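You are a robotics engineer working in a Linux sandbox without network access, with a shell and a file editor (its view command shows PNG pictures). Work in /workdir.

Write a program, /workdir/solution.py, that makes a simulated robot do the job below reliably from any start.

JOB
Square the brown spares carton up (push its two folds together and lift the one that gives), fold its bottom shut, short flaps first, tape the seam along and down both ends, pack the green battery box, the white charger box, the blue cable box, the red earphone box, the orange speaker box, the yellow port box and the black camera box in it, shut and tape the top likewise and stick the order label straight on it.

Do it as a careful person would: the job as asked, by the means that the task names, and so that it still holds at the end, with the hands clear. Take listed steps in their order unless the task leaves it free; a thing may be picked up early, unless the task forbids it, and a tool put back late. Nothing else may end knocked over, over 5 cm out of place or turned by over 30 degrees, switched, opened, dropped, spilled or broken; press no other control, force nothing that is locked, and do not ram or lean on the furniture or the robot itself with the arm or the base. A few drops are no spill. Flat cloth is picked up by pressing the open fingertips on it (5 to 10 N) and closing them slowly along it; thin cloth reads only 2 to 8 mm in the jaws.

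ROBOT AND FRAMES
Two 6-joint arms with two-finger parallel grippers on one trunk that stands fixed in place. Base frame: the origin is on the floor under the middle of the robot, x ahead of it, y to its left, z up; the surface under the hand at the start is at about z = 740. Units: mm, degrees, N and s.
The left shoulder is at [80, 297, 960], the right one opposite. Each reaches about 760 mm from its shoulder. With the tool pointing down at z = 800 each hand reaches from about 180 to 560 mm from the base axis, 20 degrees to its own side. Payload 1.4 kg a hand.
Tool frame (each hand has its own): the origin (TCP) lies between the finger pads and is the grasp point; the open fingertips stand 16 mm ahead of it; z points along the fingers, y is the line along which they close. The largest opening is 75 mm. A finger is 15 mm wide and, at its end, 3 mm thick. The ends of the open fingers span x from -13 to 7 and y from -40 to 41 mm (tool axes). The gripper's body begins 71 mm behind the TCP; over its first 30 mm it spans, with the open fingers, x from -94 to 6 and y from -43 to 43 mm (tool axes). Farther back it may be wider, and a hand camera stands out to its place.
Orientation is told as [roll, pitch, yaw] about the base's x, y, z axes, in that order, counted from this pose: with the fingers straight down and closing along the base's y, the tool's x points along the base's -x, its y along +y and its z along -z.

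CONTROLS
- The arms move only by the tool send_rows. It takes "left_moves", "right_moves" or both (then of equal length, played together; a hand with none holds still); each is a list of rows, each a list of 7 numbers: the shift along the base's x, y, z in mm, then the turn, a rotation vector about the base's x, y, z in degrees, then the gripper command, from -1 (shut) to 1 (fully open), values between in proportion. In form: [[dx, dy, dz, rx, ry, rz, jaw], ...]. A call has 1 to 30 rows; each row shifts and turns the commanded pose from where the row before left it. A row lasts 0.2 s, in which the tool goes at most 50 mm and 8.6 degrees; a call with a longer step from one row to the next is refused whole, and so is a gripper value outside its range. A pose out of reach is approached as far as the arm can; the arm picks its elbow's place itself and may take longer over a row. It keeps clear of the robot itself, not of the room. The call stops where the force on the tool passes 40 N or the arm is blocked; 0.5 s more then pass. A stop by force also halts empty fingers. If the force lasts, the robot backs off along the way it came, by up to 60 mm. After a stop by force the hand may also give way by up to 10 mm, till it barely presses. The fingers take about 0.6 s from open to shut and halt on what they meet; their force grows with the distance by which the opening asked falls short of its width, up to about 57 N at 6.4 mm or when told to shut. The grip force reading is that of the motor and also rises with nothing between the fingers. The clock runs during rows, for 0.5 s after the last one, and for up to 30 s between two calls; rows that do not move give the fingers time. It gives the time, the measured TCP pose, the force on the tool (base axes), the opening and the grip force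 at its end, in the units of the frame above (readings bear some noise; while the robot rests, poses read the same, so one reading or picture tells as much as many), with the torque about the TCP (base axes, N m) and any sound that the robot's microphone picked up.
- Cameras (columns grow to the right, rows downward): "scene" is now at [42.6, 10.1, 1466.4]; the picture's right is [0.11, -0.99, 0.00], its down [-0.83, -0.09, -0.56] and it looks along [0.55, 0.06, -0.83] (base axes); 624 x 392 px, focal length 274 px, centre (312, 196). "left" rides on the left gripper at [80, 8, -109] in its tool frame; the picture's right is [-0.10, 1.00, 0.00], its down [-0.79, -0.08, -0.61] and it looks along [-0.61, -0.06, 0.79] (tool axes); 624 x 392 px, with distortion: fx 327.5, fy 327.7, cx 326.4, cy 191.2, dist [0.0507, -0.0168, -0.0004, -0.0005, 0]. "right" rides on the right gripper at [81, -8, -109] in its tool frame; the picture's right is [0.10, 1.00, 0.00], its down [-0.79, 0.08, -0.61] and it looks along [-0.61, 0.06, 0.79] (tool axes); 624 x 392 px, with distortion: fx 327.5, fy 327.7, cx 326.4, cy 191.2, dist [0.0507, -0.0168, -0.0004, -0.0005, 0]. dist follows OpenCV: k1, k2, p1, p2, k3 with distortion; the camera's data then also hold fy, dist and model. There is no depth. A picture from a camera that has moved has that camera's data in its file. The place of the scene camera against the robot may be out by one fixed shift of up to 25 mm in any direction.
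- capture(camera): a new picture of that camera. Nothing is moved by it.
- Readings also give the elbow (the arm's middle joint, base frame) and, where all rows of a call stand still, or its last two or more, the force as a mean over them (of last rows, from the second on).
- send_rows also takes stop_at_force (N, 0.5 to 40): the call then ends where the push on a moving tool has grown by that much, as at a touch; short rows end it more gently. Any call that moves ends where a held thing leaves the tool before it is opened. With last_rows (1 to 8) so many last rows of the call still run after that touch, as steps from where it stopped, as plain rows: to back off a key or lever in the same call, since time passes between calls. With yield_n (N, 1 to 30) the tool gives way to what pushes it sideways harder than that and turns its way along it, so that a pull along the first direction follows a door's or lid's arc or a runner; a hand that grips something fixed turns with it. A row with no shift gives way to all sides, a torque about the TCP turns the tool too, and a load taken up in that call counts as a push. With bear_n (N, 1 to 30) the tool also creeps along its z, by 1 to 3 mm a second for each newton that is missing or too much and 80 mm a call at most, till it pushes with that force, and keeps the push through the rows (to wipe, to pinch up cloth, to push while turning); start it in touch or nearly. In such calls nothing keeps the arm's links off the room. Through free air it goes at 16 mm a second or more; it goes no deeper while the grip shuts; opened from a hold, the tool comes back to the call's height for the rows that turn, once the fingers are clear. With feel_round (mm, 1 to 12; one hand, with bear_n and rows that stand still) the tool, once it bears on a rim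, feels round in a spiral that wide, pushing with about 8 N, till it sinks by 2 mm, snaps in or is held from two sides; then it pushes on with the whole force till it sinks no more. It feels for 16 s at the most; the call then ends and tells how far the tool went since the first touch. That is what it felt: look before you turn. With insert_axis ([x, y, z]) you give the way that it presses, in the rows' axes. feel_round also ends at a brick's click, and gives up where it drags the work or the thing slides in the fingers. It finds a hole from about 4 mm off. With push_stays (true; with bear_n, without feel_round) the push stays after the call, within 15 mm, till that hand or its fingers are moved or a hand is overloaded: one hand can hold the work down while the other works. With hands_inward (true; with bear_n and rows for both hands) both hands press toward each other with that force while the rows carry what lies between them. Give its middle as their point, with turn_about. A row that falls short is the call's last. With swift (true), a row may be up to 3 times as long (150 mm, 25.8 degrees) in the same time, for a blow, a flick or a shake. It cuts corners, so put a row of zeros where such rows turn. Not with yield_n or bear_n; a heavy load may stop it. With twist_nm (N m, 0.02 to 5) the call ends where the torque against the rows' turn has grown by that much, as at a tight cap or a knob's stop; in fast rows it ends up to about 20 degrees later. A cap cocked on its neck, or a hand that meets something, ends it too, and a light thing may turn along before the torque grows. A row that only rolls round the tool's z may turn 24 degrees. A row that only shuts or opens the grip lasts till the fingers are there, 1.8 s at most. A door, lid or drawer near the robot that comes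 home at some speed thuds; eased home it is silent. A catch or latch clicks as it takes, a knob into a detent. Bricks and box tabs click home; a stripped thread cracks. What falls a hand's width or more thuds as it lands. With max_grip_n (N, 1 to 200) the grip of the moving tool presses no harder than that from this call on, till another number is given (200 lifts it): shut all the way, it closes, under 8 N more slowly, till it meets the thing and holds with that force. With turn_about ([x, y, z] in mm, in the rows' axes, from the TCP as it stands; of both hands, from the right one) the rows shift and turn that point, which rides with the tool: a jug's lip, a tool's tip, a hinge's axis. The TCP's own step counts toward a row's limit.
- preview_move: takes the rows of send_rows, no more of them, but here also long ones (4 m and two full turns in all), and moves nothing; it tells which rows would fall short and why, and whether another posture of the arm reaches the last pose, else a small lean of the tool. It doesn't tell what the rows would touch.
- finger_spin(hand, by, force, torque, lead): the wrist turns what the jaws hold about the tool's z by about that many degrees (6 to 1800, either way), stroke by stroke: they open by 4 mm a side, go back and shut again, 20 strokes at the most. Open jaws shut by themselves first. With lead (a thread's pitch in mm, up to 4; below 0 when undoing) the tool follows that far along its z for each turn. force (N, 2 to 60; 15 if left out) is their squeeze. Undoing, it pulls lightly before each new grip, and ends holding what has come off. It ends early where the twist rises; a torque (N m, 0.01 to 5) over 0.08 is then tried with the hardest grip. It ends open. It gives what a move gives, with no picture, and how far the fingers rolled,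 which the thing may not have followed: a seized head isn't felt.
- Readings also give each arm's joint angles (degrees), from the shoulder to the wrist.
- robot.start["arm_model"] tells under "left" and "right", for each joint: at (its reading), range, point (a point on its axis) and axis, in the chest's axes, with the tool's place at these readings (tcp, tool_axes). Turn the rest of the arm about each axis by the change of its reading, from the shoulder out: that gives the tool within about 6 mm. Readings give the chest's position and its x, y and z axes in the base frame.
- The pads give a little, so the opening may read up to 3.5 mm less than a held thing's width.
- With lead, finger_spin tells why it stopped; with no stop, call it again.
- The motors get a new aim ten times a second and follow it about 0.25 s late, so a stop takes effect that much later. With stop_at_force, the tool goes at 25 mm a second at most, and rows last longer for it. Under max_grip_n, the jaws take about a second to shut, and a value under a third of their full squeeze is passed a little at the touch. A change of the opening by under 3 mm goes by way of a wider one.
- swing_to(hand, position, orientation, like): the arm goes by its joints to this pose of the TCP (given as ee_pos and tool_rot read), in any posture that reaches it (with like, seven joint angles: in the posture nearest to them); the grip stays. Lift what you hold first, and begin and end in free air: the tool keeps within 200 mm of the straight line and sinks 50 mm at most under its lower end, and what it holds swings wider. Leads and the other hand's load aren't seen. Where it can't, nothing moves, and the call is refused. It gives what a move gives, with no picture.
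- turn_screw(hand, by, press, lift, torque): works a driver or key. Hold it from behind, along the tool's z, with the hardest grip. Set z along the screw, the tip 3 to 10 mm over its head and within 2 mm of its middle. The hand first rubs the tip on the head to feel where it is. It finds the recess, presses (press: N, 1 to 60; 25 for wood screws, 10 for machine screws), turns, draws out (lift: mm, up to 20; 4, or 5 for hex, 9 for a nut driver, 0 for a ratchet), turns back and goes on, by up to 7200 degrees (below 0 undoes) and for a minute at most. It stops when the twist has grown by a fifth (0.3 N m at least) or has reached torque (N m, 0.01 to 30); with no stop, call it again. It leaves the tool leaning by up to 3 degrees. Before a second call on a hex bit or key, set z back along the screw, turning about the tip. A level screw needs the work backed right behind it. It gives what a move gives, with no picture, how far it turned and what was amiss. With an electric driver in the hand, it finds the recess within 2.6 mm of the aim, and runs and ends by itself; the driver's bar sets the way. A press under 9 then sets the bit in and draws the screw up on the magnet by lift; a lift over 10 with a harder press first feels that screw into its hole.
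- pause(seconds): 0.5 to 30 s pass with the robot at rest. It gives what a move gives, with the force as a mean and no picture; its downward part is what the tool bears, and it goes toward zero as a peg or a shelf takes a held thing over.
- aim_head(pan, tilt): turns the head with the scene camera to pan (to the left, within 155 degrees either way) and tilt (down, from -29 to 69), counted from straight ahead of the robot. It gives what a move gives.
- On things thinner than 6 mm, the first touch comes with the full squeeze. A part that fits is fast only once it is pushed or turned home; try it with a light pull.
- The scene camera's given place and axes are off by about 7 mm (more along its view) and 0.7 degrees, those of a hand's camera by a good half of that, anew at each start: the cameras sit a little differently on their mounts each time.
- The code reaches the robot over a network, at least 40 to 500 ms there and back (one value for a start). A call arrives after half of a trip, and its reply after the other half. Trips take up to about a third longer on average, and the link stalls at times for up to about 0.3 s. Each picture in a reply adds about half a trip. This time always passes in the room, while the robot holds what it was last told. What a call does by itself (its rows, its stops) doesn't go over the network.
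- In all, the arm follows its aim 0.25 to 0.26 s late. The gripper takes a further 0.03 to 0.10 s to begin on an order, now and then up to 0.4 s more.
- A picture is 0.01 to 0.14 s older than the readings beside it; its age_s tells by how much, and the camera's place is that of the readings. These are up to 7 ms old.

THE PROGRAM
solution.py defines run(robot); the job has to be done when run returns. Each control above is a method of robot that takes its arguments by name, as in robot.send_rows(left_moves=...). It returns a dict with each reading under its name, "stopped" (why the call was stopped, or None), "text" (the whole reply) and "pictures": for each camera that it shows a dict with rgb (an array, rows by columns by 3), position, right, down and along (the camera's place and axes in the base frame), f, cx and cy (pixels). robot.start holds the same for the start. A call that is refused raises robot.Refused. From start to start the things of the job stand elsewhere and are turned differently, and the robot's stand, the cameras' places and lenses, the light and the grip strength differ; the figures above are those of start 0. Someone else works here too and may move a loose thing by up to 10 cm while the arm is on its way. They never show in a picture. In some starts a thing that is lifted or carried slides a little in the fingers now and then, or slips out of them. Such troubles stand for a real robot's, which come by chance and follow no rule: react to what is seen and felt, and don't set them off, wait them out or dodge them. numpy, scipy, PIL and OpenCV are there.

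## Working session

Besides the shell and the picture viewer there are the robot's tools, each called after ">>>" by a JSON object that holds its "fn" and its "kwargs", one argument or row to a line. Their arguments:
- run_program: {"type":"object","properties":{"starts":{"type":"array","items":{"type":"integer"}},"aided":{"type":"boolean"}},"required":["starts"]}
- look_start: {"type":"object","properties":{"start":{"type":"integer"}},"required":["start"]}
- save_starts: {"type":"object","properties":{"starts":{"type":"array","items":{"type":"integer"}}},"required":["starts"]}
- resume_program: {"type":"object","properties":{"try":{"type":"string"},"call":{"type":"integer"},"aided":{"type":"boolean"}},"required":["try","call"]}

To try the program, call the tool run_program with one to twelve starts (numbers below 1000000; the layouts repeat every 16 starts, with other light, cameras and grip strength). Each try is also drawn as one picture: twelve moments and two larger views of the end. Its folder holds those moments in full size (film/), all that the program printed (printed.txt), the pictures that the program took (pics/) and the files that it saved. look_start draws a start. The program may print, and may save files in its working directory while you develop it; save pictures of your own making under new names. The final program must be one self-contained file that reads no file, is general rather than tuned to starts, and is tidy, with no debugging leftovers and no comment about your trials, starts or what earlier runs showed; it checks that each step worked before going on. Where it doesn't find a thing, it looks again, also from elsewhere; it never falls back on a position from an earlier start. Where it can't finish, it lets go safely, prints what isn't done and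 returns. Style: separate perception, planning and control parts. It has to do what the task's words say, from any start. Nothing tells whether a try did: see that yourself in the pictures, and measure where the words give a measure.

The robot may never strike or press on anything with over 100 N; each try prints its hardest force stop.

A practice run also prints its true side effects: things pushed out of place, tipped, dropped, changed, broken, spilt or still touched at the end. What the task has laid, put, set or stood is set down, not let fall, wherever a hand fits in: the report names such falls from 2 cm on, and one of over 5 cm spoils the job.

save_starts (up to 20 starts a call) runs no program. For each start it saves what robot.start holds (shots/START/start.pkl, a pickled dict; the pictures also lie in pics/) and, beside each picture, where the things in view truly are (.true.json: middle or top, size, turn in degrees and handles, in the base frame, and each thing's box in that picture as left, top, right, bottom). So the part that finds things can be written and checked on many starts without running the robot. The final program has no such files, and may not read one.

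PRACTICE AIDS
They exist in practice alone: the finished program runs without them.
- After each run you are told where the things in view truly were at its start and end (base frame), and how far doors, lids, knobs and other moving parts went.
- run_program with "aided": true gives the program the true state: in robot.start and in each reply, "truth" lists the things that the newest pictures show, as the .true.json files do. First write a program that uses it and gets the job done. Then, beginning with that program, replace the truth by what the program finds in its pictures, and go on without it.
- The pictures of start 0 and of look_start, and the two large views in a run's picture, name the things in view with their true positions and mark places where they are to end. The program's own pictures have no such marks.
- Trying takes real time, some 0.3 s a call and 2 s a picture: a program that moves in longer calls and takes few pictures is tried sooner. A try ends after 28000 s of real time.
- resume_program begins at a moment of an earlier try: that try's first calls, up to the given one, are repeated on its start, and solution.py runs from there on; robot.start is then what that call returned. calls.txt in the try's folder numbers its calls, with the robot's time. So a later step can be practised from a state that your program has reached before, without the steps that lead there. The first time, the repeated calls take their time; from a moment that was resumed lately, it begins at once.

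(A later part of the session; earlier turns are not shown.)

View /workdir/pics/all0.png

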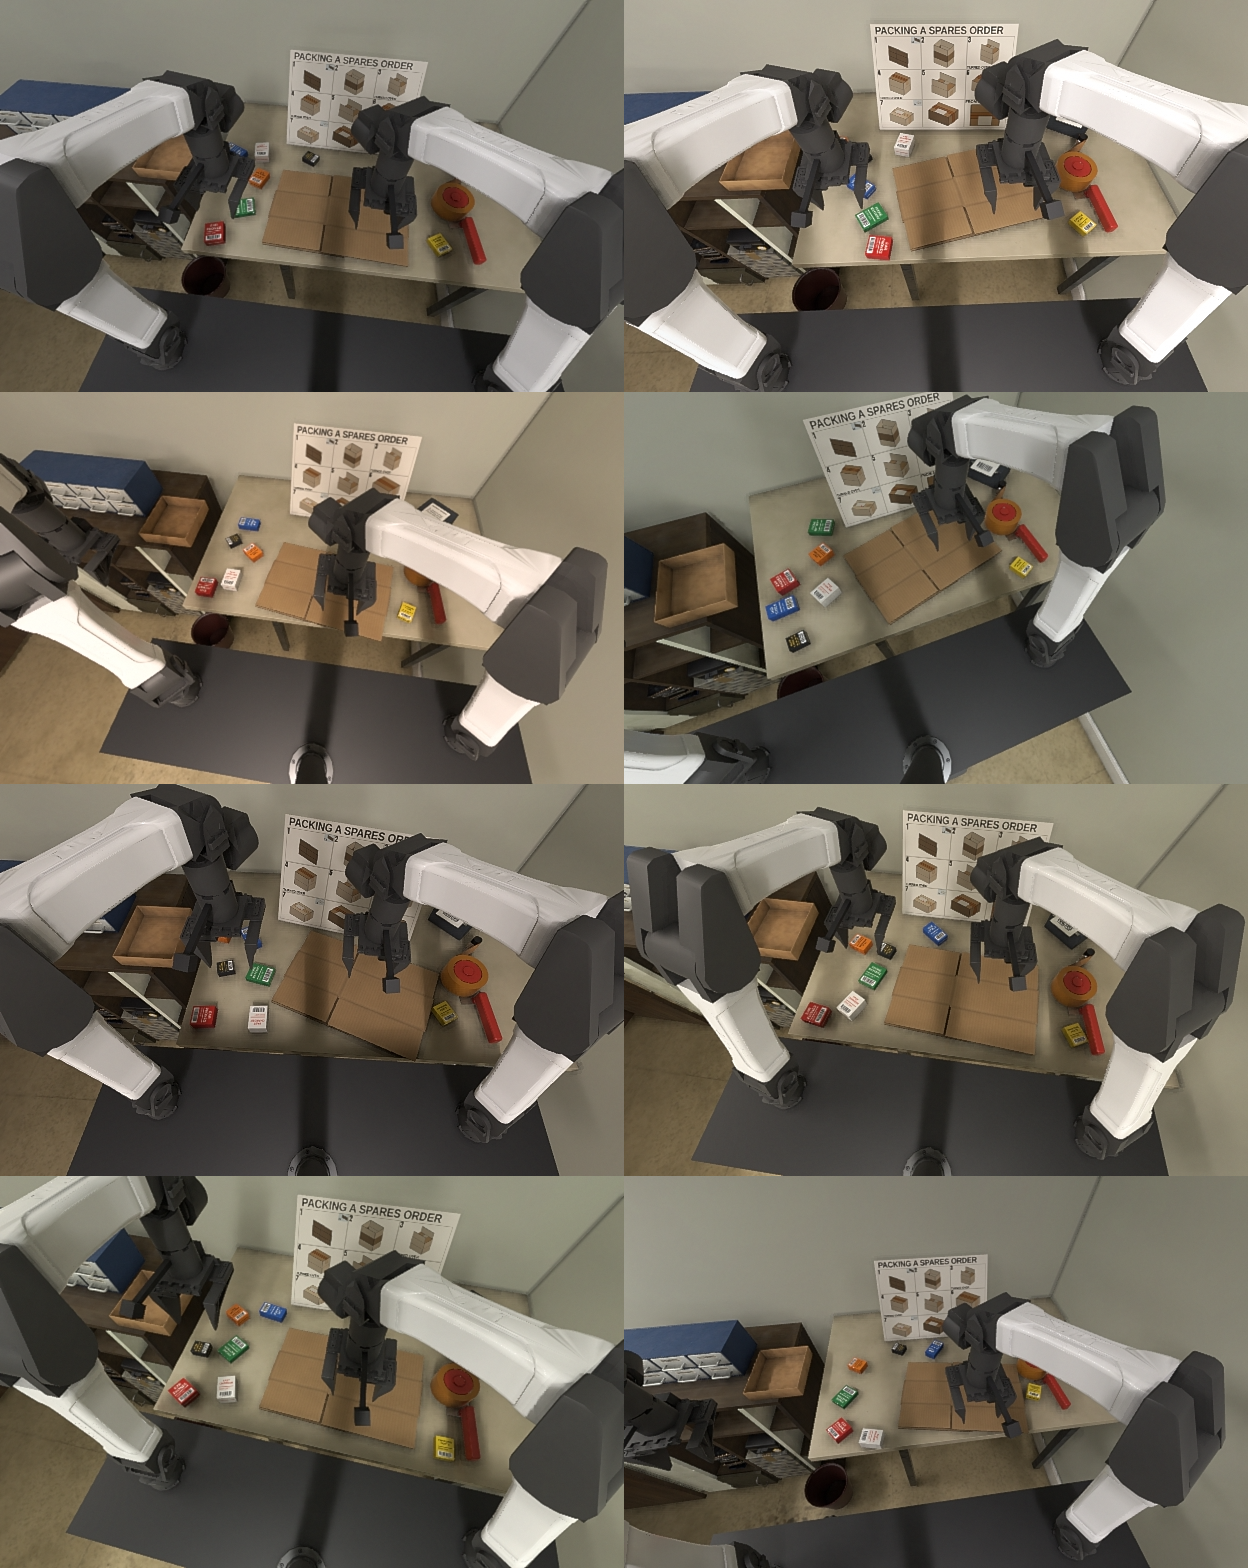

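View /workdir/pics/all1.png

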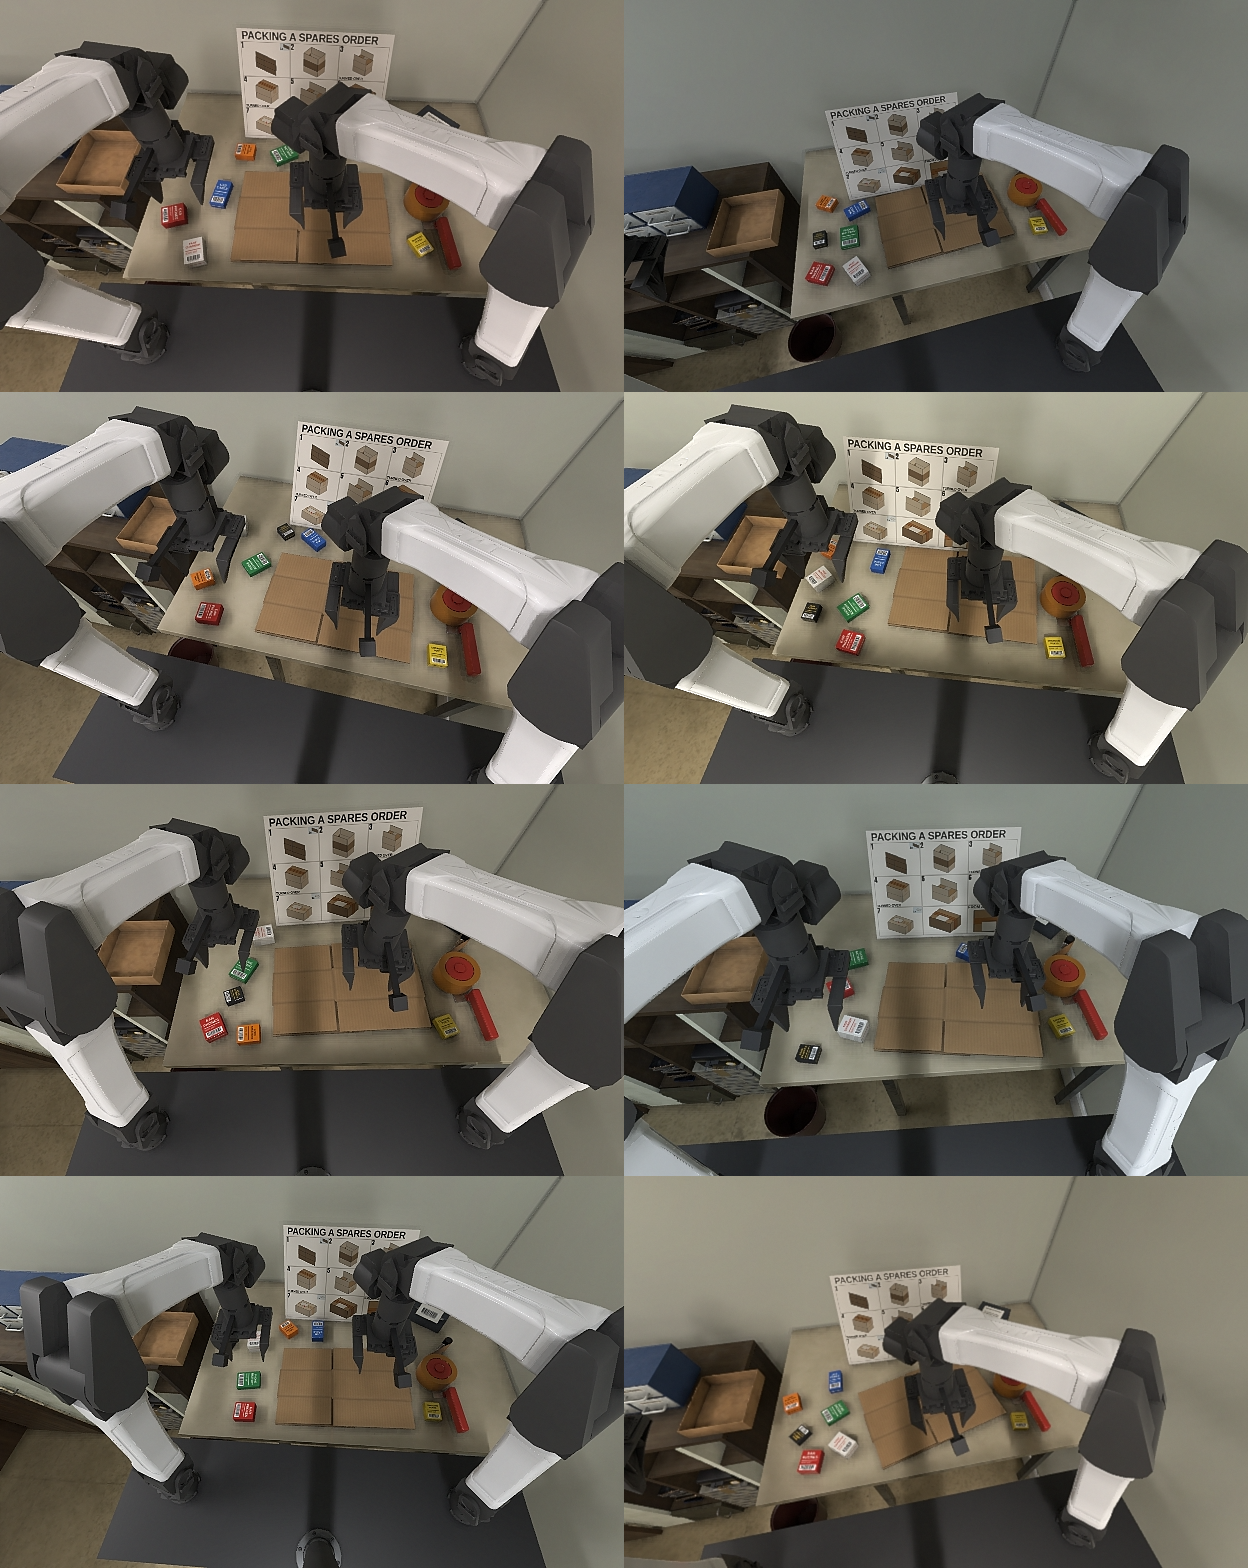

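```bash
mkdir -p /workdir/src; cd /workdir; cat > src/base0.py <<'EOF'
import numpy as np, cv2, math, json, pickle
from scipy.spatial.transform import Rotation as Rot
R0=np.diag([-1.,1.,-1.])
def rpy2R(rpy): return Rot.from_euler('xyz',rpy,degrees=True).as_matrix()@R0
def R2rpy(R): return Rot.from_matrix(R@R0).as_euler('xyz',degrees=True)
def rv(v): return Rot.from_rotvec(np.radians(v)).as_matrix()
def unit(v):
    v=np.asarray(v,float); return v/np.linalg.norm(v)
def frame(z,x):
    z=unit(z); x=np.asarray(x,float); x=unit(x-z*(x@z)); return np.column_stack([x,np.cross(z,x),z])
class Bot:
    def __init__(s,robot):
        s.r=robot; s.last=robot.start
        s.cmd={h:[np.array(s.last[h+'_ee_pos']),rpy2R(s.last[h+'_tool_rot'])] for h in('left','right')}
        s.jaw={h:1.0 for h in s.cmd}
    def move(s,h,p,R=None,jaw=None,step=40,astep=8,**kw):
        p0,Ra=s.cmd[h]; R=Ra if R is None else R
        if jaw is not None: s.jaw[h]=jaw
        d=np.array(p)-p0; w=np.degrees(Rot.from_matrix(R@Ra.T).as_rotvec())
        n=max(1,math.ceil(np.linalg.norm(d)/step),math.ceil(np.linalg.norm(w)/astep))
        rows=[[*map(float,d/n),*map(float,w/n),s.jaw[h]]]*n
        for i in range(0,n,30):
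            s.last=s.r.send_rows(**{h+'_moves':rows[i:i+30]},**kw)
        s.cmd[h]=[np.array(p,float),R]
        print(h,'cmd',np.round(p,1),np.round(R2rpy(R),1),'got',s.last[h+'_ee_pos'],s.last[h+'_tool_rot'],s.last[h+'_wrist_force'],s.last[h+'_joint angles'],s.last['stopped'])
        return s.last
EOF
cat > src/e1.py <<'EOF'
def run(robot):
    b=Bot(robot)
    print(dir(robot))
    r=b.move('left',[250,450,1000])
    print(r['text']); print(r.keys(), r['pictures'].keys())
    b.move('right',[200,-480,1000])
    r=robot.capture(camera='scene'); print(r['text']); print(r.keys()); print(r.get('truth'))
    print(robot.preview_move(right_moves=[[300,400,0,0,-50,0,1]]))
    b.move('right',[400,-400,950],rpy2R([0,20,0]))
    r=robot.capture(camera='right');print(r.get('truth'))
    b.move('right',[560,-380,880],rpy2R([0,0,0]))
    r=robot.capture(camera='right');print(r.get('truth'))
    b.move('right',[620,-380,900],rpy2R([0,-20,0]))
    r=robot.capture(camera='right')
    b.move('right',[600,-280,860],rpy2R([0,-30,-40]))
    r=robot.capture(camera='right')
    b.move('right',[600,-50,1020],rpy2R([0,-30,0]))
    r=robot.capture(camera='right')
    b.move('right',[680,20,1020],rpy2R([0,-45,0]))
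    r=robot.capture(camera='right')
    b.move('right',[680,-120,1020],rpy2R([0,-45,0]))
    r=robot.capture(camera='right')
    b.move('right',[660,-120,900],rpy2R([0,-45,0]))
    r=robot.capture(camera='right')
    b.move('right',[660,20,900],rpy2R([0,-45,0]))
    r=robot.capture(camera='right')
EOF
cat src/base0.py src/e1.py > solution.py
```

```text
(no output)
```

>>> {"fn": "run_program", "kwargs": {
  "starts": [0],
  "aided": true
}}

```text
start 0: the program ran to its end; ended at 19 s after 22 calls; force stops 0; side effects: none; picture: runs/003_start0/film.png
truly, at the start (base frame, mm): brown spares carton middle [473.0, 75.0, 742.0], turned -93.0 degrees; green battery box middle [448.0, 280.0, 749.0], turned 18.0 degrees; brown spares carton inside top [428.0, 78.0, 828.0], turned -93.0 degrees; white charger box middle [670.0, 267.0, 757.0], turned -80.0 degrees; blue cable box middle [664.0, 361.0, 752.0], turned 154.0 degrees; red earphone box middle [353.0, 334.0, 754.0], turned -74.0 degrees; orange speaker box middle [561.0, 253.0, 753.0], turned -110.0 degrees; yellow port box middle [396.0, -295.0, 750.0], turned -60.0 degrees; black camera box middle [667.0, 99.0, 751.0], turned -27.0 degrees; order label middle [728.0, -385.0, 815.0], turned -133.0 degrees; brown spares carton back bottom flap middle [370.0, -89.0, 752.0], turned to 0.0 degrees (shut 90.0, open 0.0); brown spares carton back wall middle [464.0, -94.0, 752.0], turned to 178.0 degrees (shut 90.0, open 0.0); brown spares carton front bottom flap middle [379.0, 80.0, 742.0], turned to 0.0 degrees (shut 90.0, open 0.0); brown spares carton left bottom flap middle [385.0, 115.0, 749.0], turned to 0.0 degrees (shut 90.0, open 0.0); brown spares carton back top flap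 middle [558.0, -99.0, 752.0], turned to 0.0 degrees (shut 90.0, open 0.0); brown spares carton left wall middle [475.0, 111.0, 749.0], turned to 2.0 degrees (shut 90.0, open 0.0)
truly, at the end (base frame, mm): brown spares carton middle [473.0, 75.0, 742.0], turned -93.0 degrees; green battery box middle [448.0, 280.0, 749.0], turned 18.0 degrees; brown spares carton inside top [428.0, 78.0, 828.0], turned -93.0 degrees; white charger box middle [670.0, 267.0, 757.0], turned -80.0 degrees; blue cable box middle [664.0, 361.0, 752.0], turned 154.0 degrees; red earphone box middle [353.0, 334.0, 754.0], turned -74.0 degrees; orange speaker box middle [561.0, 253.0, 753.0], turned -110.0 degrees; yellow port box middle [396.0, -295.0, 750.0], turned -60.0 degrees; black camera box middle [667.0, 99.0, 751.0], turned -27.0 degrees; order label middle [728.0, -385.0, 815.0], turned -133.0 degrees; brown spares carton back top flap middle [558.0, -99.0, 752.0], turned to 0.0 degrees (shut 90.0, open 0.0); brown spares carton back wall middle [464.0, -94.0, 752.0], turned to 178.0 degrees (shut 90.0, open 0.0); brown spares carton front top flap middle [566.0, 71.0, 742.0], turned to 0.0 degrees (shut 90.0, open 0.0); brown spares carton left top flap middle [564.0, 106.0, 749.0], turned to 0.0 degrees (shut 90.0, open 0.0); brown spares carton left wall middle [475.0, 111.0, 749.0], turned to 2.0 degrees (shut 90.0, open 0.0); brown spares carton back bottom flap middle [370.0, -89.0, 752.0], turned to 0.0 degrees (shut 90.0, open 0.0)
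truly, parts that move: brown spares carton back bottom flap turns from 90 (shut) to 0 (open) degrees: 0 at the start, 0 to 0 on the way, 0 at the end; brown spares carton back wall turns from 90 (shut) to 0 (open) degrees: 178 at the start, 178 to 178 on the way, 178 at the end; brown spares carton front bottom flap turns from 90 (shut) to 0 (open) degrees: 0 at the start, 0 to 0 on the way, 0 at the end; brown spares carton left bottom flap turns from 90 (shut) to 0 (open) degrees: 0 at the start, 0 to 0 on the way, 0 at the end; brown spares carton back top flap turns from 90 (shut) to 0 (open) degrees: 0 at the start, 0 to 0 on the way, 0 at the end; brown spares carton left wall turns from 90 (shut) to 0 (open) degrees: 2 at the start, 2 to 2 on the way, 2 at the end; brown spares carton right bottom flap turns from 90 (shut) to 0 (open) degrees: -0 at the start, -0 to -0 on the way, -0 at the end; brown spares carton right wall turns from 90 (shut) to 0 (open) degrees: 2 at the start, 2 to 2 on the way, 2 at the end
, 'size': [38.0, 48.0, 22.0], 'yaw': -27.0, 'tilt': 0, 'foot_top_z': [740.0, 762.0]}, {'name': 'order label', 'centre': [728.0, -385.0, 815.0], 'size': [76.0, 114.0, 0.0], 'yaw': -133.0, 'tilt': 0, 'foot_top_z': [814.0, 816.0]}, {'name': 'red tape gun', 'centre': [499.0, -358.0, 769.0], 'size': [307.0, 125.0, 58.0], 'yaw': 5.0, 'tilt': 0, 'foot_top_z': [740.0, 798.0], 'handles': [[407.0, -383.0, 769.0]]}, {'name': 'label feeder', 'centre': [747.0, -403.0, 777.0], 'size': [120.0, 118.0, 75.0], 'yaw': -133.0, 'tilt': 0, 'foot_top_z': [740.0, 815.0]}, {'name': 'brown spares carton right wall', 'centre': [462.0, -129.0, 745.0], 'moves': 'turns', 'axis': [-1.0, 0.05, 0.0], 'pivot': [467.0, -44.0, 743.0], 'now': 2.0, 'shut_open': [90.0, 0.0]}, {'name': 'brown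 spares carton right top flap', 'centre': [552.0, -134.0, 745.0], 'handles': [[587.0, -136.0, 745.0]], 'moves': 'turns', 'axis': [-0.05, -1.0, 0.03], 'pivot': [509.0, -132.0, 745.0], 'now': -0.0, 'shut_open': [90.0, 0.0]}, {'name': 'brown spares carton back wall', 'centre': [464.0, -94.0, 752.0], 'moves': 'turns', 'axis': [-1.0, 0.05, 0.0], 'pivot': [458.0, -214.0, 750.0], 'now': 178.0, 'shut_open': [90.0, 0.0]}, {'name': 'brown spares carton back top flap', 'centre': [558.0, -99.0, 752.0], 'handles': [[593.0, -101.0, 752.0]], 'moves': 'turns', 'axis': [0.05, 1.0, 0.0], 'pivot': [515.0, -97.0, 752.0], 'now': 0.0, 'shut_open': [90.0, 0.0]}]
right cmd [ 620 -380  900] [  0. -20.   0.] got [548.9, -409.0, 903.8] [-0.6, -23.3, 0.8] [10.1, -2.4, 2.7] [-13.1, 41.6, 0.0, 65.7, 49.9, 85.2, -12.7] None
right cmd [ 600 -280  860] [ -0. -30. -40.] got [535.0, -301.5, 865.7] [-1.5, -34.1, -35.8] [6.7, 1.7, -0.2] [4.7, 33.0, 0.0, 91.0, 29.8, 112.6, 35.6] None
right cmd [ 600  -50 1020] [  0. -30.   0.] got [542.9, -76.1, 1045.8] [1.8, -39.8, -2.4] [-7.6, -4.5, -3.7] [28.4, 40.3, 0.0, 40.2, 63.2, 107.5, 24.4] None
right cmd [ 680   20 1020] [  0. -45.   0.] got [572.1, -42.2, 1036.6] [2.3, -43.6, -1.2] [-3.7, -1.2, -1.0] [30.5, 54.3, 0.0, 18.5, 67.2, 109.0, 23.7] None
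right cmd [ 680 -120 1020] [  0. -45.   0.] got [569.2, -189.4, 1022.4] [-1.4, -41.4, -0.7] [7.9, 1.7, 4.1] [15.0, 29.9, 0.0, 63.8, 46.3, 101.7, 12.0] None
right cmd [ 660 -120  900] [  0. -45.   0.] got [543.9, -191.1, 899.8] [-1.7, -39.8, 0.7] [5.1, 2.1, 0.0] [15.4, 27.4, 0.0, 95.1, 19.0, 101.0, 11.4] None
right cmd [660  20 900] [  0. -45.   0.] got [550.4, -40.1, 919.0] [1.4, -44.2, 1.3] [-7.6, -3.6, -2.2] [32.0, 38.0, 0.0, 75.6, 25.9, 109.6, 22.9] None
```

```bash
cd /workdir; cut -c1-1500 runs/003_start0/printed.txt; cat runs/003_start0/calls.txt; ls runs/003_start0/ runs/003_start0/pics
```

```text
['Refused', '__class__', '__delattr__', '__dict__', '__dir__', '__doc__', '__eq__', '__firstlineno__', '__format__', '__ge__', '__getattr__', '__getattribute__', '__getstate__', '__gt__', '__hash__', '__init__', '__init_subclass__', '__le__', '__lt__', '__module__', '__ne__', '__new__', '__reduce__', '__reduce_ex__', '__repr__', '__setattr__', '__sizeof__', '__static_attributes__', '__str__', '__subclasshook__', '__weakref__', '_answer', '_n', 'start']
left cmd [ 250  450 1000] [ 0.7 -0.3 -0.4] got [247.8, 447.4, 998.2] [1.6, -0.5, 1.7] [-2.9, -2.5, -2.0] [-32.0, -0.4, 0.0, 100.7, 78.4, 91.1, -30.3] None
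time_s: 1.8
left_ee_pos: [247.8, 447.4, 998.2]
left_tool_rot: [1.6, -0.5, 1.7]
left_wrist_force: [-2.9, -2.5, -2.0]
left_moment: [-0.03, -0.07, 0.1]
left_gripper_width: 74.8
left_gripper_force: 0.1
left_joint angles: [-32.0, -0.4, 0.0, 100.7, 78.4, 91.1, -30.3]
left_elbow: [73.8, 308.8, 1225.4]
right_ee_pos: [321.9, -79.0, 954.0]
right_tool_rot: [0.2, -0.1, 1.0]
right_wrist_force: [0.5, 0.1, 0.0]
right_moment: [0.0, 0.0, -0.02]
right_gripper_width: 74.9
right_gripper_force: 0.0
right_joint angles: [35.9, 23.4, 0.0, 82.1, 74.2, 89.8, 34.9]
right_elbow: [159.6, -222.7, 1201.2]
left joints allow a turn about the tool's z of: [80.0, -160.0]
chest position: [-0.1, -0.0, 959.8]
chest axes: [[1.0, 0.0, 0.0], [0.0, 1.0, 0.0], [0.0, 0.0, 1.0]]
head pan, tilt: [6.5, 56.3]
dict_keys(['stopped', 'text', 'time_s', 'left_ee_pos', 'left_tool_rot', 'left_wrist_force', 'left_moment', 'left_gripper_width', 'left_gripper_force', 'left_joint angles', 'left_elbow', 'right_ee_pos', 'right_tool_rot', 'right_wrist_force', 'right_moment', 'right_gripper_width', 'right_gripper_force', 'right_joint angles', 'right_elbow', "left joints allow a turn about the tool's z of", 'chest position', 'chest axes', 'head pan, tilt', 'truth', 'pictures']) dict_keys([])
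right cmd [ 200 -480 1000] [ 0.2 -0.1  0.9] got [196.8, -477.3, 995.6] [-0.6, 0.3, -1.3] [-2.8, 2.6, -3.5] [-44.2, -4.2, 0.0, 105.1, 78.8, 90.6, -42.9] None
taken
dict_keys(['stopped', 'text', 'taken', 'truth', 'pictures'])
[{'name': 'brown spares carton', 'centre': [473.0, 75.0, 742.0], 'size': [240.0, 101.0, 4.0], 'yaw': -93.0, 'tilt': 0, 'foot_top_z': [740.0, 743.0]}, {'name': 'green battery box', 'centre': [448.0, 280.0, 749.0], 'size': [54.0, 72.0, 18.0], 'yaw': 18.0, 'tilt': 0, 'foot_top_z': [740.0, 758.0]}, {'name': 'brown spares carton inside', 'top': [428.0, 78.0, 828.0], 'size': [228.0, 158.0], 'yaw': -93.0}, {'name': 'white charger box', 'centre': [670.0, 267.0, 757.0], 'size': [46.0, 62.0, 34.0], 'yaw': -80.0, 'tilt': 0, 'foot_top_z': [740.0, 774.0]}, {'name': 'blue cable box', 'centre': [664.0, 361.0, 752.0], 'size': [40.0, 76.0, 24.0], 'yaw': 154.0, 'tilt': 0, 'foot_top_z': [740.0, 764.0]}, {'name': 'red earphone box', 'centre': [353.0, 334.0, 754.0], 'size': [52.0, 58.0, 28.0], 'yaw': -74.0, 'tilt': 0, 'foot_top_z': [740.0, 768.0]}, {'name': 'orange speaker box', 'centre': [561.0, 253.0, 753.0], 'size': [44.0, 56.0, 26.0], 'yaw': -110.0, 'tilt': 0, 'foot_top_z': [740.0, 766.0]}, {'name': 'yellow port box', 'centre': [396.0, -295.0, 750.0], 'size': [42.0, 52.0, 20.0], 'yaw': -60.0, 'tilt': 0, 'foot_top_z': [740.0, 760.0]}, {'name': 'black camera box', 'centre': [667.0, 99.0, 751.0], 'size': [38.0, 48.0, 22.0], 'yaw': -27.0, 'tilt': 0, 'foot_top_z': [740.0, 762.0]}, {'name': 'order label', 'centre': [728.0, -385.0, 815.0], 'size': [76.0, 114.0, 0.0], 'yaw': -133.0, 'tilt': 0, 'foot_top_z': [814.0, 816.0]}, {'name': 'red tape gun', 'centre': [499.0, -358.0, 769.0], 'size': [307.0, 12
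{'stopped': None, 'text': 'every row is in reach', 'every row is in reach': '', 'truth': [{'name': 'brown spares carton', 'centre': [473.0, 75.0, 742.0], 'size': [240.0, 101.0, 4.0], 'yaw': -93.0, 'tilt': 0, 'foot_top_z': [740.0, 743.0]}, {'name': 'green battery box', 'centre': [448.0, 280.0, 749.0], 'size': [54.0, 72.0, 18.0], 'yaw': 18.0, 'tilt': 0, 'foot_top_z': [740.0, 758.0]}, {'name': 'brown spares carton inside', 'top': [428.0, 78.0, 828.0], 'size': [228.0, 158.0], 'yaw': -93.0}, {'name': 'white charger box', 'centre': [670.0, 267.0, 757.0], 'size': [46.0, 62.0, 34.0], 'yaw': -80.0, 'tilt': 0, 'foot_top_z': [740.0, 774.0]}, {'name': 'blue cable box', 'centre': [664.0, 361.0, 752.0], 'size': [40.0, 76.0, 24.0], 'yaw': 154.0, 'tilt': 0, 'foot_top_z': [740.0, 764.0]}, {'name': 'red earphone box', 'centre': [353.0, 334.0, 754.0], 'size': [52.0, 58.0, 28.0], 'yaw': -74.0, 'tilt': 0, 'foot_top_z': [740.0, 768.0]}, {'name': 'orange speaker box', 'centre': [561.0, 253.0, 753.0], 'size': [44.0, 56.0, 26.0], 'yaw': -110.0, 'tilt': 0, 'foot_top_z': [740.0, 766.0]}, {'name': 'yellow port box', 'centre': [396.0, -295.0, 750.0], 'size': [42.0, 52.0, 20.0], 'yaw': -60.0, 'tilt': 0, 'foot_top_z': [740.0, 760.0]}, {'name': 'black camera box', 'centre': [667.0, 99.0, 751.0], 'size': [38.0, 48.0, 22.0], 'yaw': -27.0, 'tilt': 0, 'foot_top_z': [740.0, 762.0]}, {'name': 'order label', 'centre': [728.0, -385.0, 815.0], 'size': [76.0, 114.0, 0.0], 'yaw': -133.0, 'tilt': 0, 'foot_top_z': [814.
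right cmd [ 400 -400  950] [ 0. 20.  0.] got [335.3, -423.0, 962.6] [1.0, 12.7, 1.0] [-6.1, 2.8, -2.5] [-19.3, 26.9, 0.0, 78.6, 86.7, 93.5, -19.9] None
[{'name': 'brown spares carton', 'centre': [473.0, 75.0, 742.0], 'size': [240.0, 101.0, 4.0], 'yaw': -93.0, 'tilt': 0, 'foot_top_z': [740.0, 743.0]}, {'name': 'green battery box', 'centre': [448.0, 280.0, 749.0], 'size': [54.0, 72.0, 18.0], 'yaw': 18.0, 'tilt': 0, 'foot_top_z': [740.0, 758.0]}, {'name': 'brown spares carton inside', 'top': [428.0, 78.0, 828.0], 'size': [228.0, 158.0], 'yaw': -93.0}, {'name': 'white charger box', 'centre': [670.0, 267.0, 757.0], 'size': [46.0, 62.0, 34.0], 'yaw': -80.0, 'tilt': 0, 'foot_top_z': [740.0, 774.0]}, {'name': 'blue cable box', 'centre': [664.0, 361.0, 752.0], 'size': [40.0, 76.0, 24.0], 'yaw': 154.0, 'tilt': 0, 'foot_top_z': [740.0, 764.0]}, {'name': 'red earphone box', 'centre': [353.0, 334.0, 754.0], 'size': [52.0, 58.0, 28.0], 'yaw': -74.0, 'tilt': 0, 'foot_top_z': [740.0, 768.0]}, {'name': 'orange speaker box', 'centre': [561.0, 253.0, 753.0], 'size': [44.0, 56.0, 26.0], 'yaw': -110.0, 'tilt': 0, 'foot_top_z': [740.0, 766.0]}, {'name': 'yellow port box', 'centre': [396.0, -295.0, 750.0], 'size': [42.0, 52.0, 20.0], 'yaw': -60.0, 'tilt': 0, 'foot_top_z': [740.0, 760.0]}, {'name': 'black camera box', 'centre': [667.0, 99.0, 751.0], 'size': [38.0, 48.0, 22.0], 'yaw': -27.0, 'tilt': 0, 'foot_top_z': [740.0, 762.0]}, {'name': 'order label', 'centre': [728.0, -385.0, 815.0], 'size': [76.0, 114.0, 0.0], 'yaw': -133.0, 'tilt': 0, 'foot_top_z': [814.0, 816.0]}, {'name': 'red tape gun', 'centre': [499.0, -358.0, 769.0], 'size': [307.0, 12
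right cmd [ 560 -380  880] [0. 0. 0.] got [484.9, -407.8, 898.8] [-0.7, -4.9, 1.0] [-9.3, 1.6, -2.3] [-13.1, 45.5, 0.0, 59.0, 70.6, 89.5, -14.0] None
[{'name': 'brown spares carton', 'centre': [473.0, 75.0, 742.0], 'size': [240.0, 101.0, 4.0], 'yaw': -93.0, 'tilt': 0, 'foot_top_z': [740.0, 743.0]}, {'name': 'green battery box', 'centre': [448.0, 280.0, 749.0], 'size': [54.0, 72.0, 18.0], 'yaw': 18.0, 'tilt': 0, 'foot_top_z': [740.0, 758.0]}, {'name': 'brown spares carton inside', 'top': [428.0, 78.0, 828.0], 'size': [228.0, 158.0], 'yaw': -93.0}, {'name': 'white charger box', 'centre': [670.0, 267.0, 757.0], 'size': [46.0, 62.0, 34.0], 'yaw': -80.0, 'tilt': 0, 'foot_top_z': [740.0, 774.0]}, {'name': 'blue cable box', 'centre': [664.0, 361.0, 752.0], 'size': [40.0, 76.0, 24.0], 'yaw': 154.0, 'tilt': 0, 'foot_top_z': [740.0, 764.0]}, {'name': 'red earphone box', 'centre': [353.0, 334.0, 754.0], 'size': [52.0, 58.0, 28.0], 'yaw': -74.0, 'tilt': 0, 'foot_top_z': [740.0, 768.0]}, {'name': 'orange speaker box', 'centre': [561.0, 253.0, 753.0], 'size': [44.0, 56.0, 26.0], 'yaw': -110.0, 'tilt': 0, 'foot_top_z': [740.0, 766.0]}, {'name': 'yellow port box', 'centre': [396.0, -295.0, 750.0], 'size': [42.0, 52.0, 20.0], 'yaw': -60.0, 'tilt': 0, 'foot_top_z': [740.0, 760.0]}, {'name': 'black camera box', 'centre': [667.0, 99.0, 751.0], 'size': [38.0, 48.0, 22.0], 'yaw': -27.0, 'tilt': 0, 'foot_top_z': [740.0, 762.0]}, {'name': 'order label', 'centre': [728.0, -385.0, 815.0], 'size': [76.0, 114.0, 0.0], 'yaw': -133.0, 'tilt': 0, 'foot_top_z': [814.0, 816.0]}, {'name': 'red tape gun', 'centre': [499.0, -358.0, 769.0], 'size': [307.0, 12
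right cmd [ 620 -380  900] [  0. -20.   0.] got [548.9, -409.0, 903.8] [-0.6, -23.3, 0.8] [10.1, -2.4, 2.7] [-13.1, 41.6, 0.0, 65.7, 49.9, 85.2, -12.7] None
right cmd [ 600 -280  860] [ -0. -30. -40.] got [535.0, -301.5, 865.7] [-1.5, -34.1, -35.8] [6.7, 1.7, -0.2] [4.7, 33.0, 0.0, 91.0, 29.8, 112.6, 35.6] None
right cmd [ 600  -50 1020] [  0. -30.   0.] got [542.9, -76.1, 1045.8] [1.8, -39.8, -2.4] [-7.6, -4.5, -3.7] [28.4, 40.3, 0.0, 40.2, 63.2, 107.5, 24.4] None
right cmd [ 680   20 1020] [  0. -45.   0.] got [572.1, -42.2, 1036.6] [2.3, -43.6, -1.2] [-3.7, -1.2, -1.0] [30.5, 54.3, 0.0, 18.5, 67.2, 109.0, 23.7] None
right cmd [ 680 -120 1020] [  0. -45.   0.] got [569.2, -189.4, 1022.4] [-1.4, -41.4, -0.7] [7.9, 1.7, 4.1] [15.0, 29.9, 0.0, 63.8, 46.3, 101.7, 12.0] None
right cmd [ 660 -120  900] [  0. -45.   0.] got [543.9, -191.1, 899.8] [-1.7, -39.8, 0.7] [5.1, 2.1, 0.0] [15.4, 27.4, 0.0, 95.1, 19.0, 101.0, 11.4] None
right cmd [660  20 900] [  0. -45.   0.] got [550.4, -40.1, 919.0] [1.4, -44.2, 1.3] [-7.6, -3.6, -2.2] [32.0, 38.0, 0.0, 75.6, 25.9, 109.6, 22.9] None
1 1.8 s send_rows
2 4.5 s send_rows
3 4.6 s capture
4 4.7 s preview_move
5 6.2 s send_rows
6 6.2 s capture
7 7.8 s send_rows
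8 7.9 s capture
9 9.1 s send_rows
10 9.1 s capture
11 10.9 s send_rows
12 10.9 s capture
13 13.1 s send_rows
14 13.2 s capture
15 14.2 s send_rows
16 14.2 s capture
17 15.6 s send_rows
18 15.7 s capture
19 17.1 s send_rows
20 17.1 s capture
21 18.5 s send_rows
22 18.5 s capture
runs/003_start0/:
calls.txt
film
film.png
pics
printed.txt
solution.py

runs/003_start0/pics:
000_left.json
000_left.png
000_right.json
000_right.png
000_scene.json
000_scene.png
003_scene.json
003_scene.png
006_right.json
006_right.png
008_right.json
008_right.png
010_right.json
010_right.png
013_right.json
013_right.png
015_right.json
015_right.png
017_right.json
017_right.png
019_right.json
019_right.png
022_right.json
022_right.png
024_right.json
024_right.png
```

View /workdir/runs/003_start0/film.png

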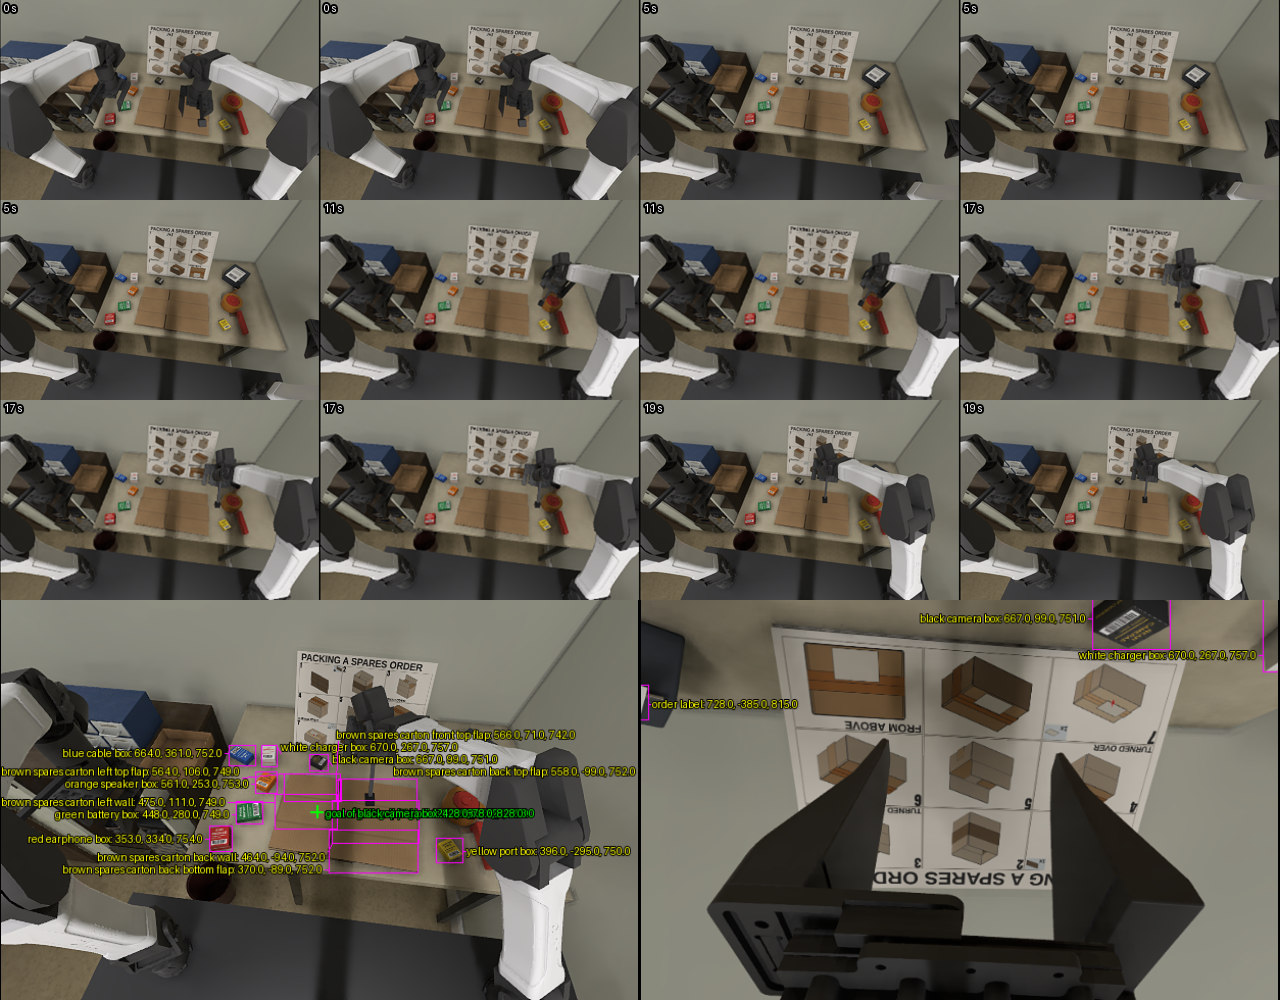

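```bash
cd /workdir; cat > mont.py <<'EOF'
import sys, numpy as np
from PIL import Image, ImageDraw
# usage: mont.py out cols scale [rot] files...
out,cols,scale=sys.argv[1],int(sys.argv[2]),float(sys.argv[3]); fs=sys.argv[4:]
rot=False;crop=None
while fs[0]=='rot' or fs[0].startswith('crop='):
    if fs[0]=='rot': rot=True
    else: crop=tuple(int(v) for v in fs[0][5:].split(','))
    fs=fs[1:]
ims=[]
for f in fs:
    im=Image.open(f).convert('RGB')
    if crop: im=im.crop(crop)
    if rot and 'scene' not in f: im=im.rotate(180)
    im=im.resize((int(im.width*scale),int(im.height*scale)),Image.LANCZOS)
    ImageDraw.Draw(im).text((3,3),'/'.join(f.split('/')[-3::2]),fill=(255,255,0))
    ims.append(im)
w=max(i.width for i in ims);h=max(i.height for i in ims)
rows=(len(ims)+cols-1)//cols
M=Image.new('RGB',(w*cols,h*rows))
for k,im in enumerate(ims): M.paste(im,((k%cols)*w,(k//cols)*h))
M.save(out)
EOF
P=runs/003_start0/pics; python3 mont.py pics/m1.png 2 1.4 rot $P/006_right.png $P/008_right.png $P/010_right.png $P/013_right.png;  python3 mont.py pics/m2.png 2 1.4 rot $P/017_right.png $P/019_right.png $P/022_right.png $P/024_right.png; python3 mont.py pics/m3.png 1 4 crop=180,40,560,300 $P/003_scene.png
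```

```text
(no output)
```

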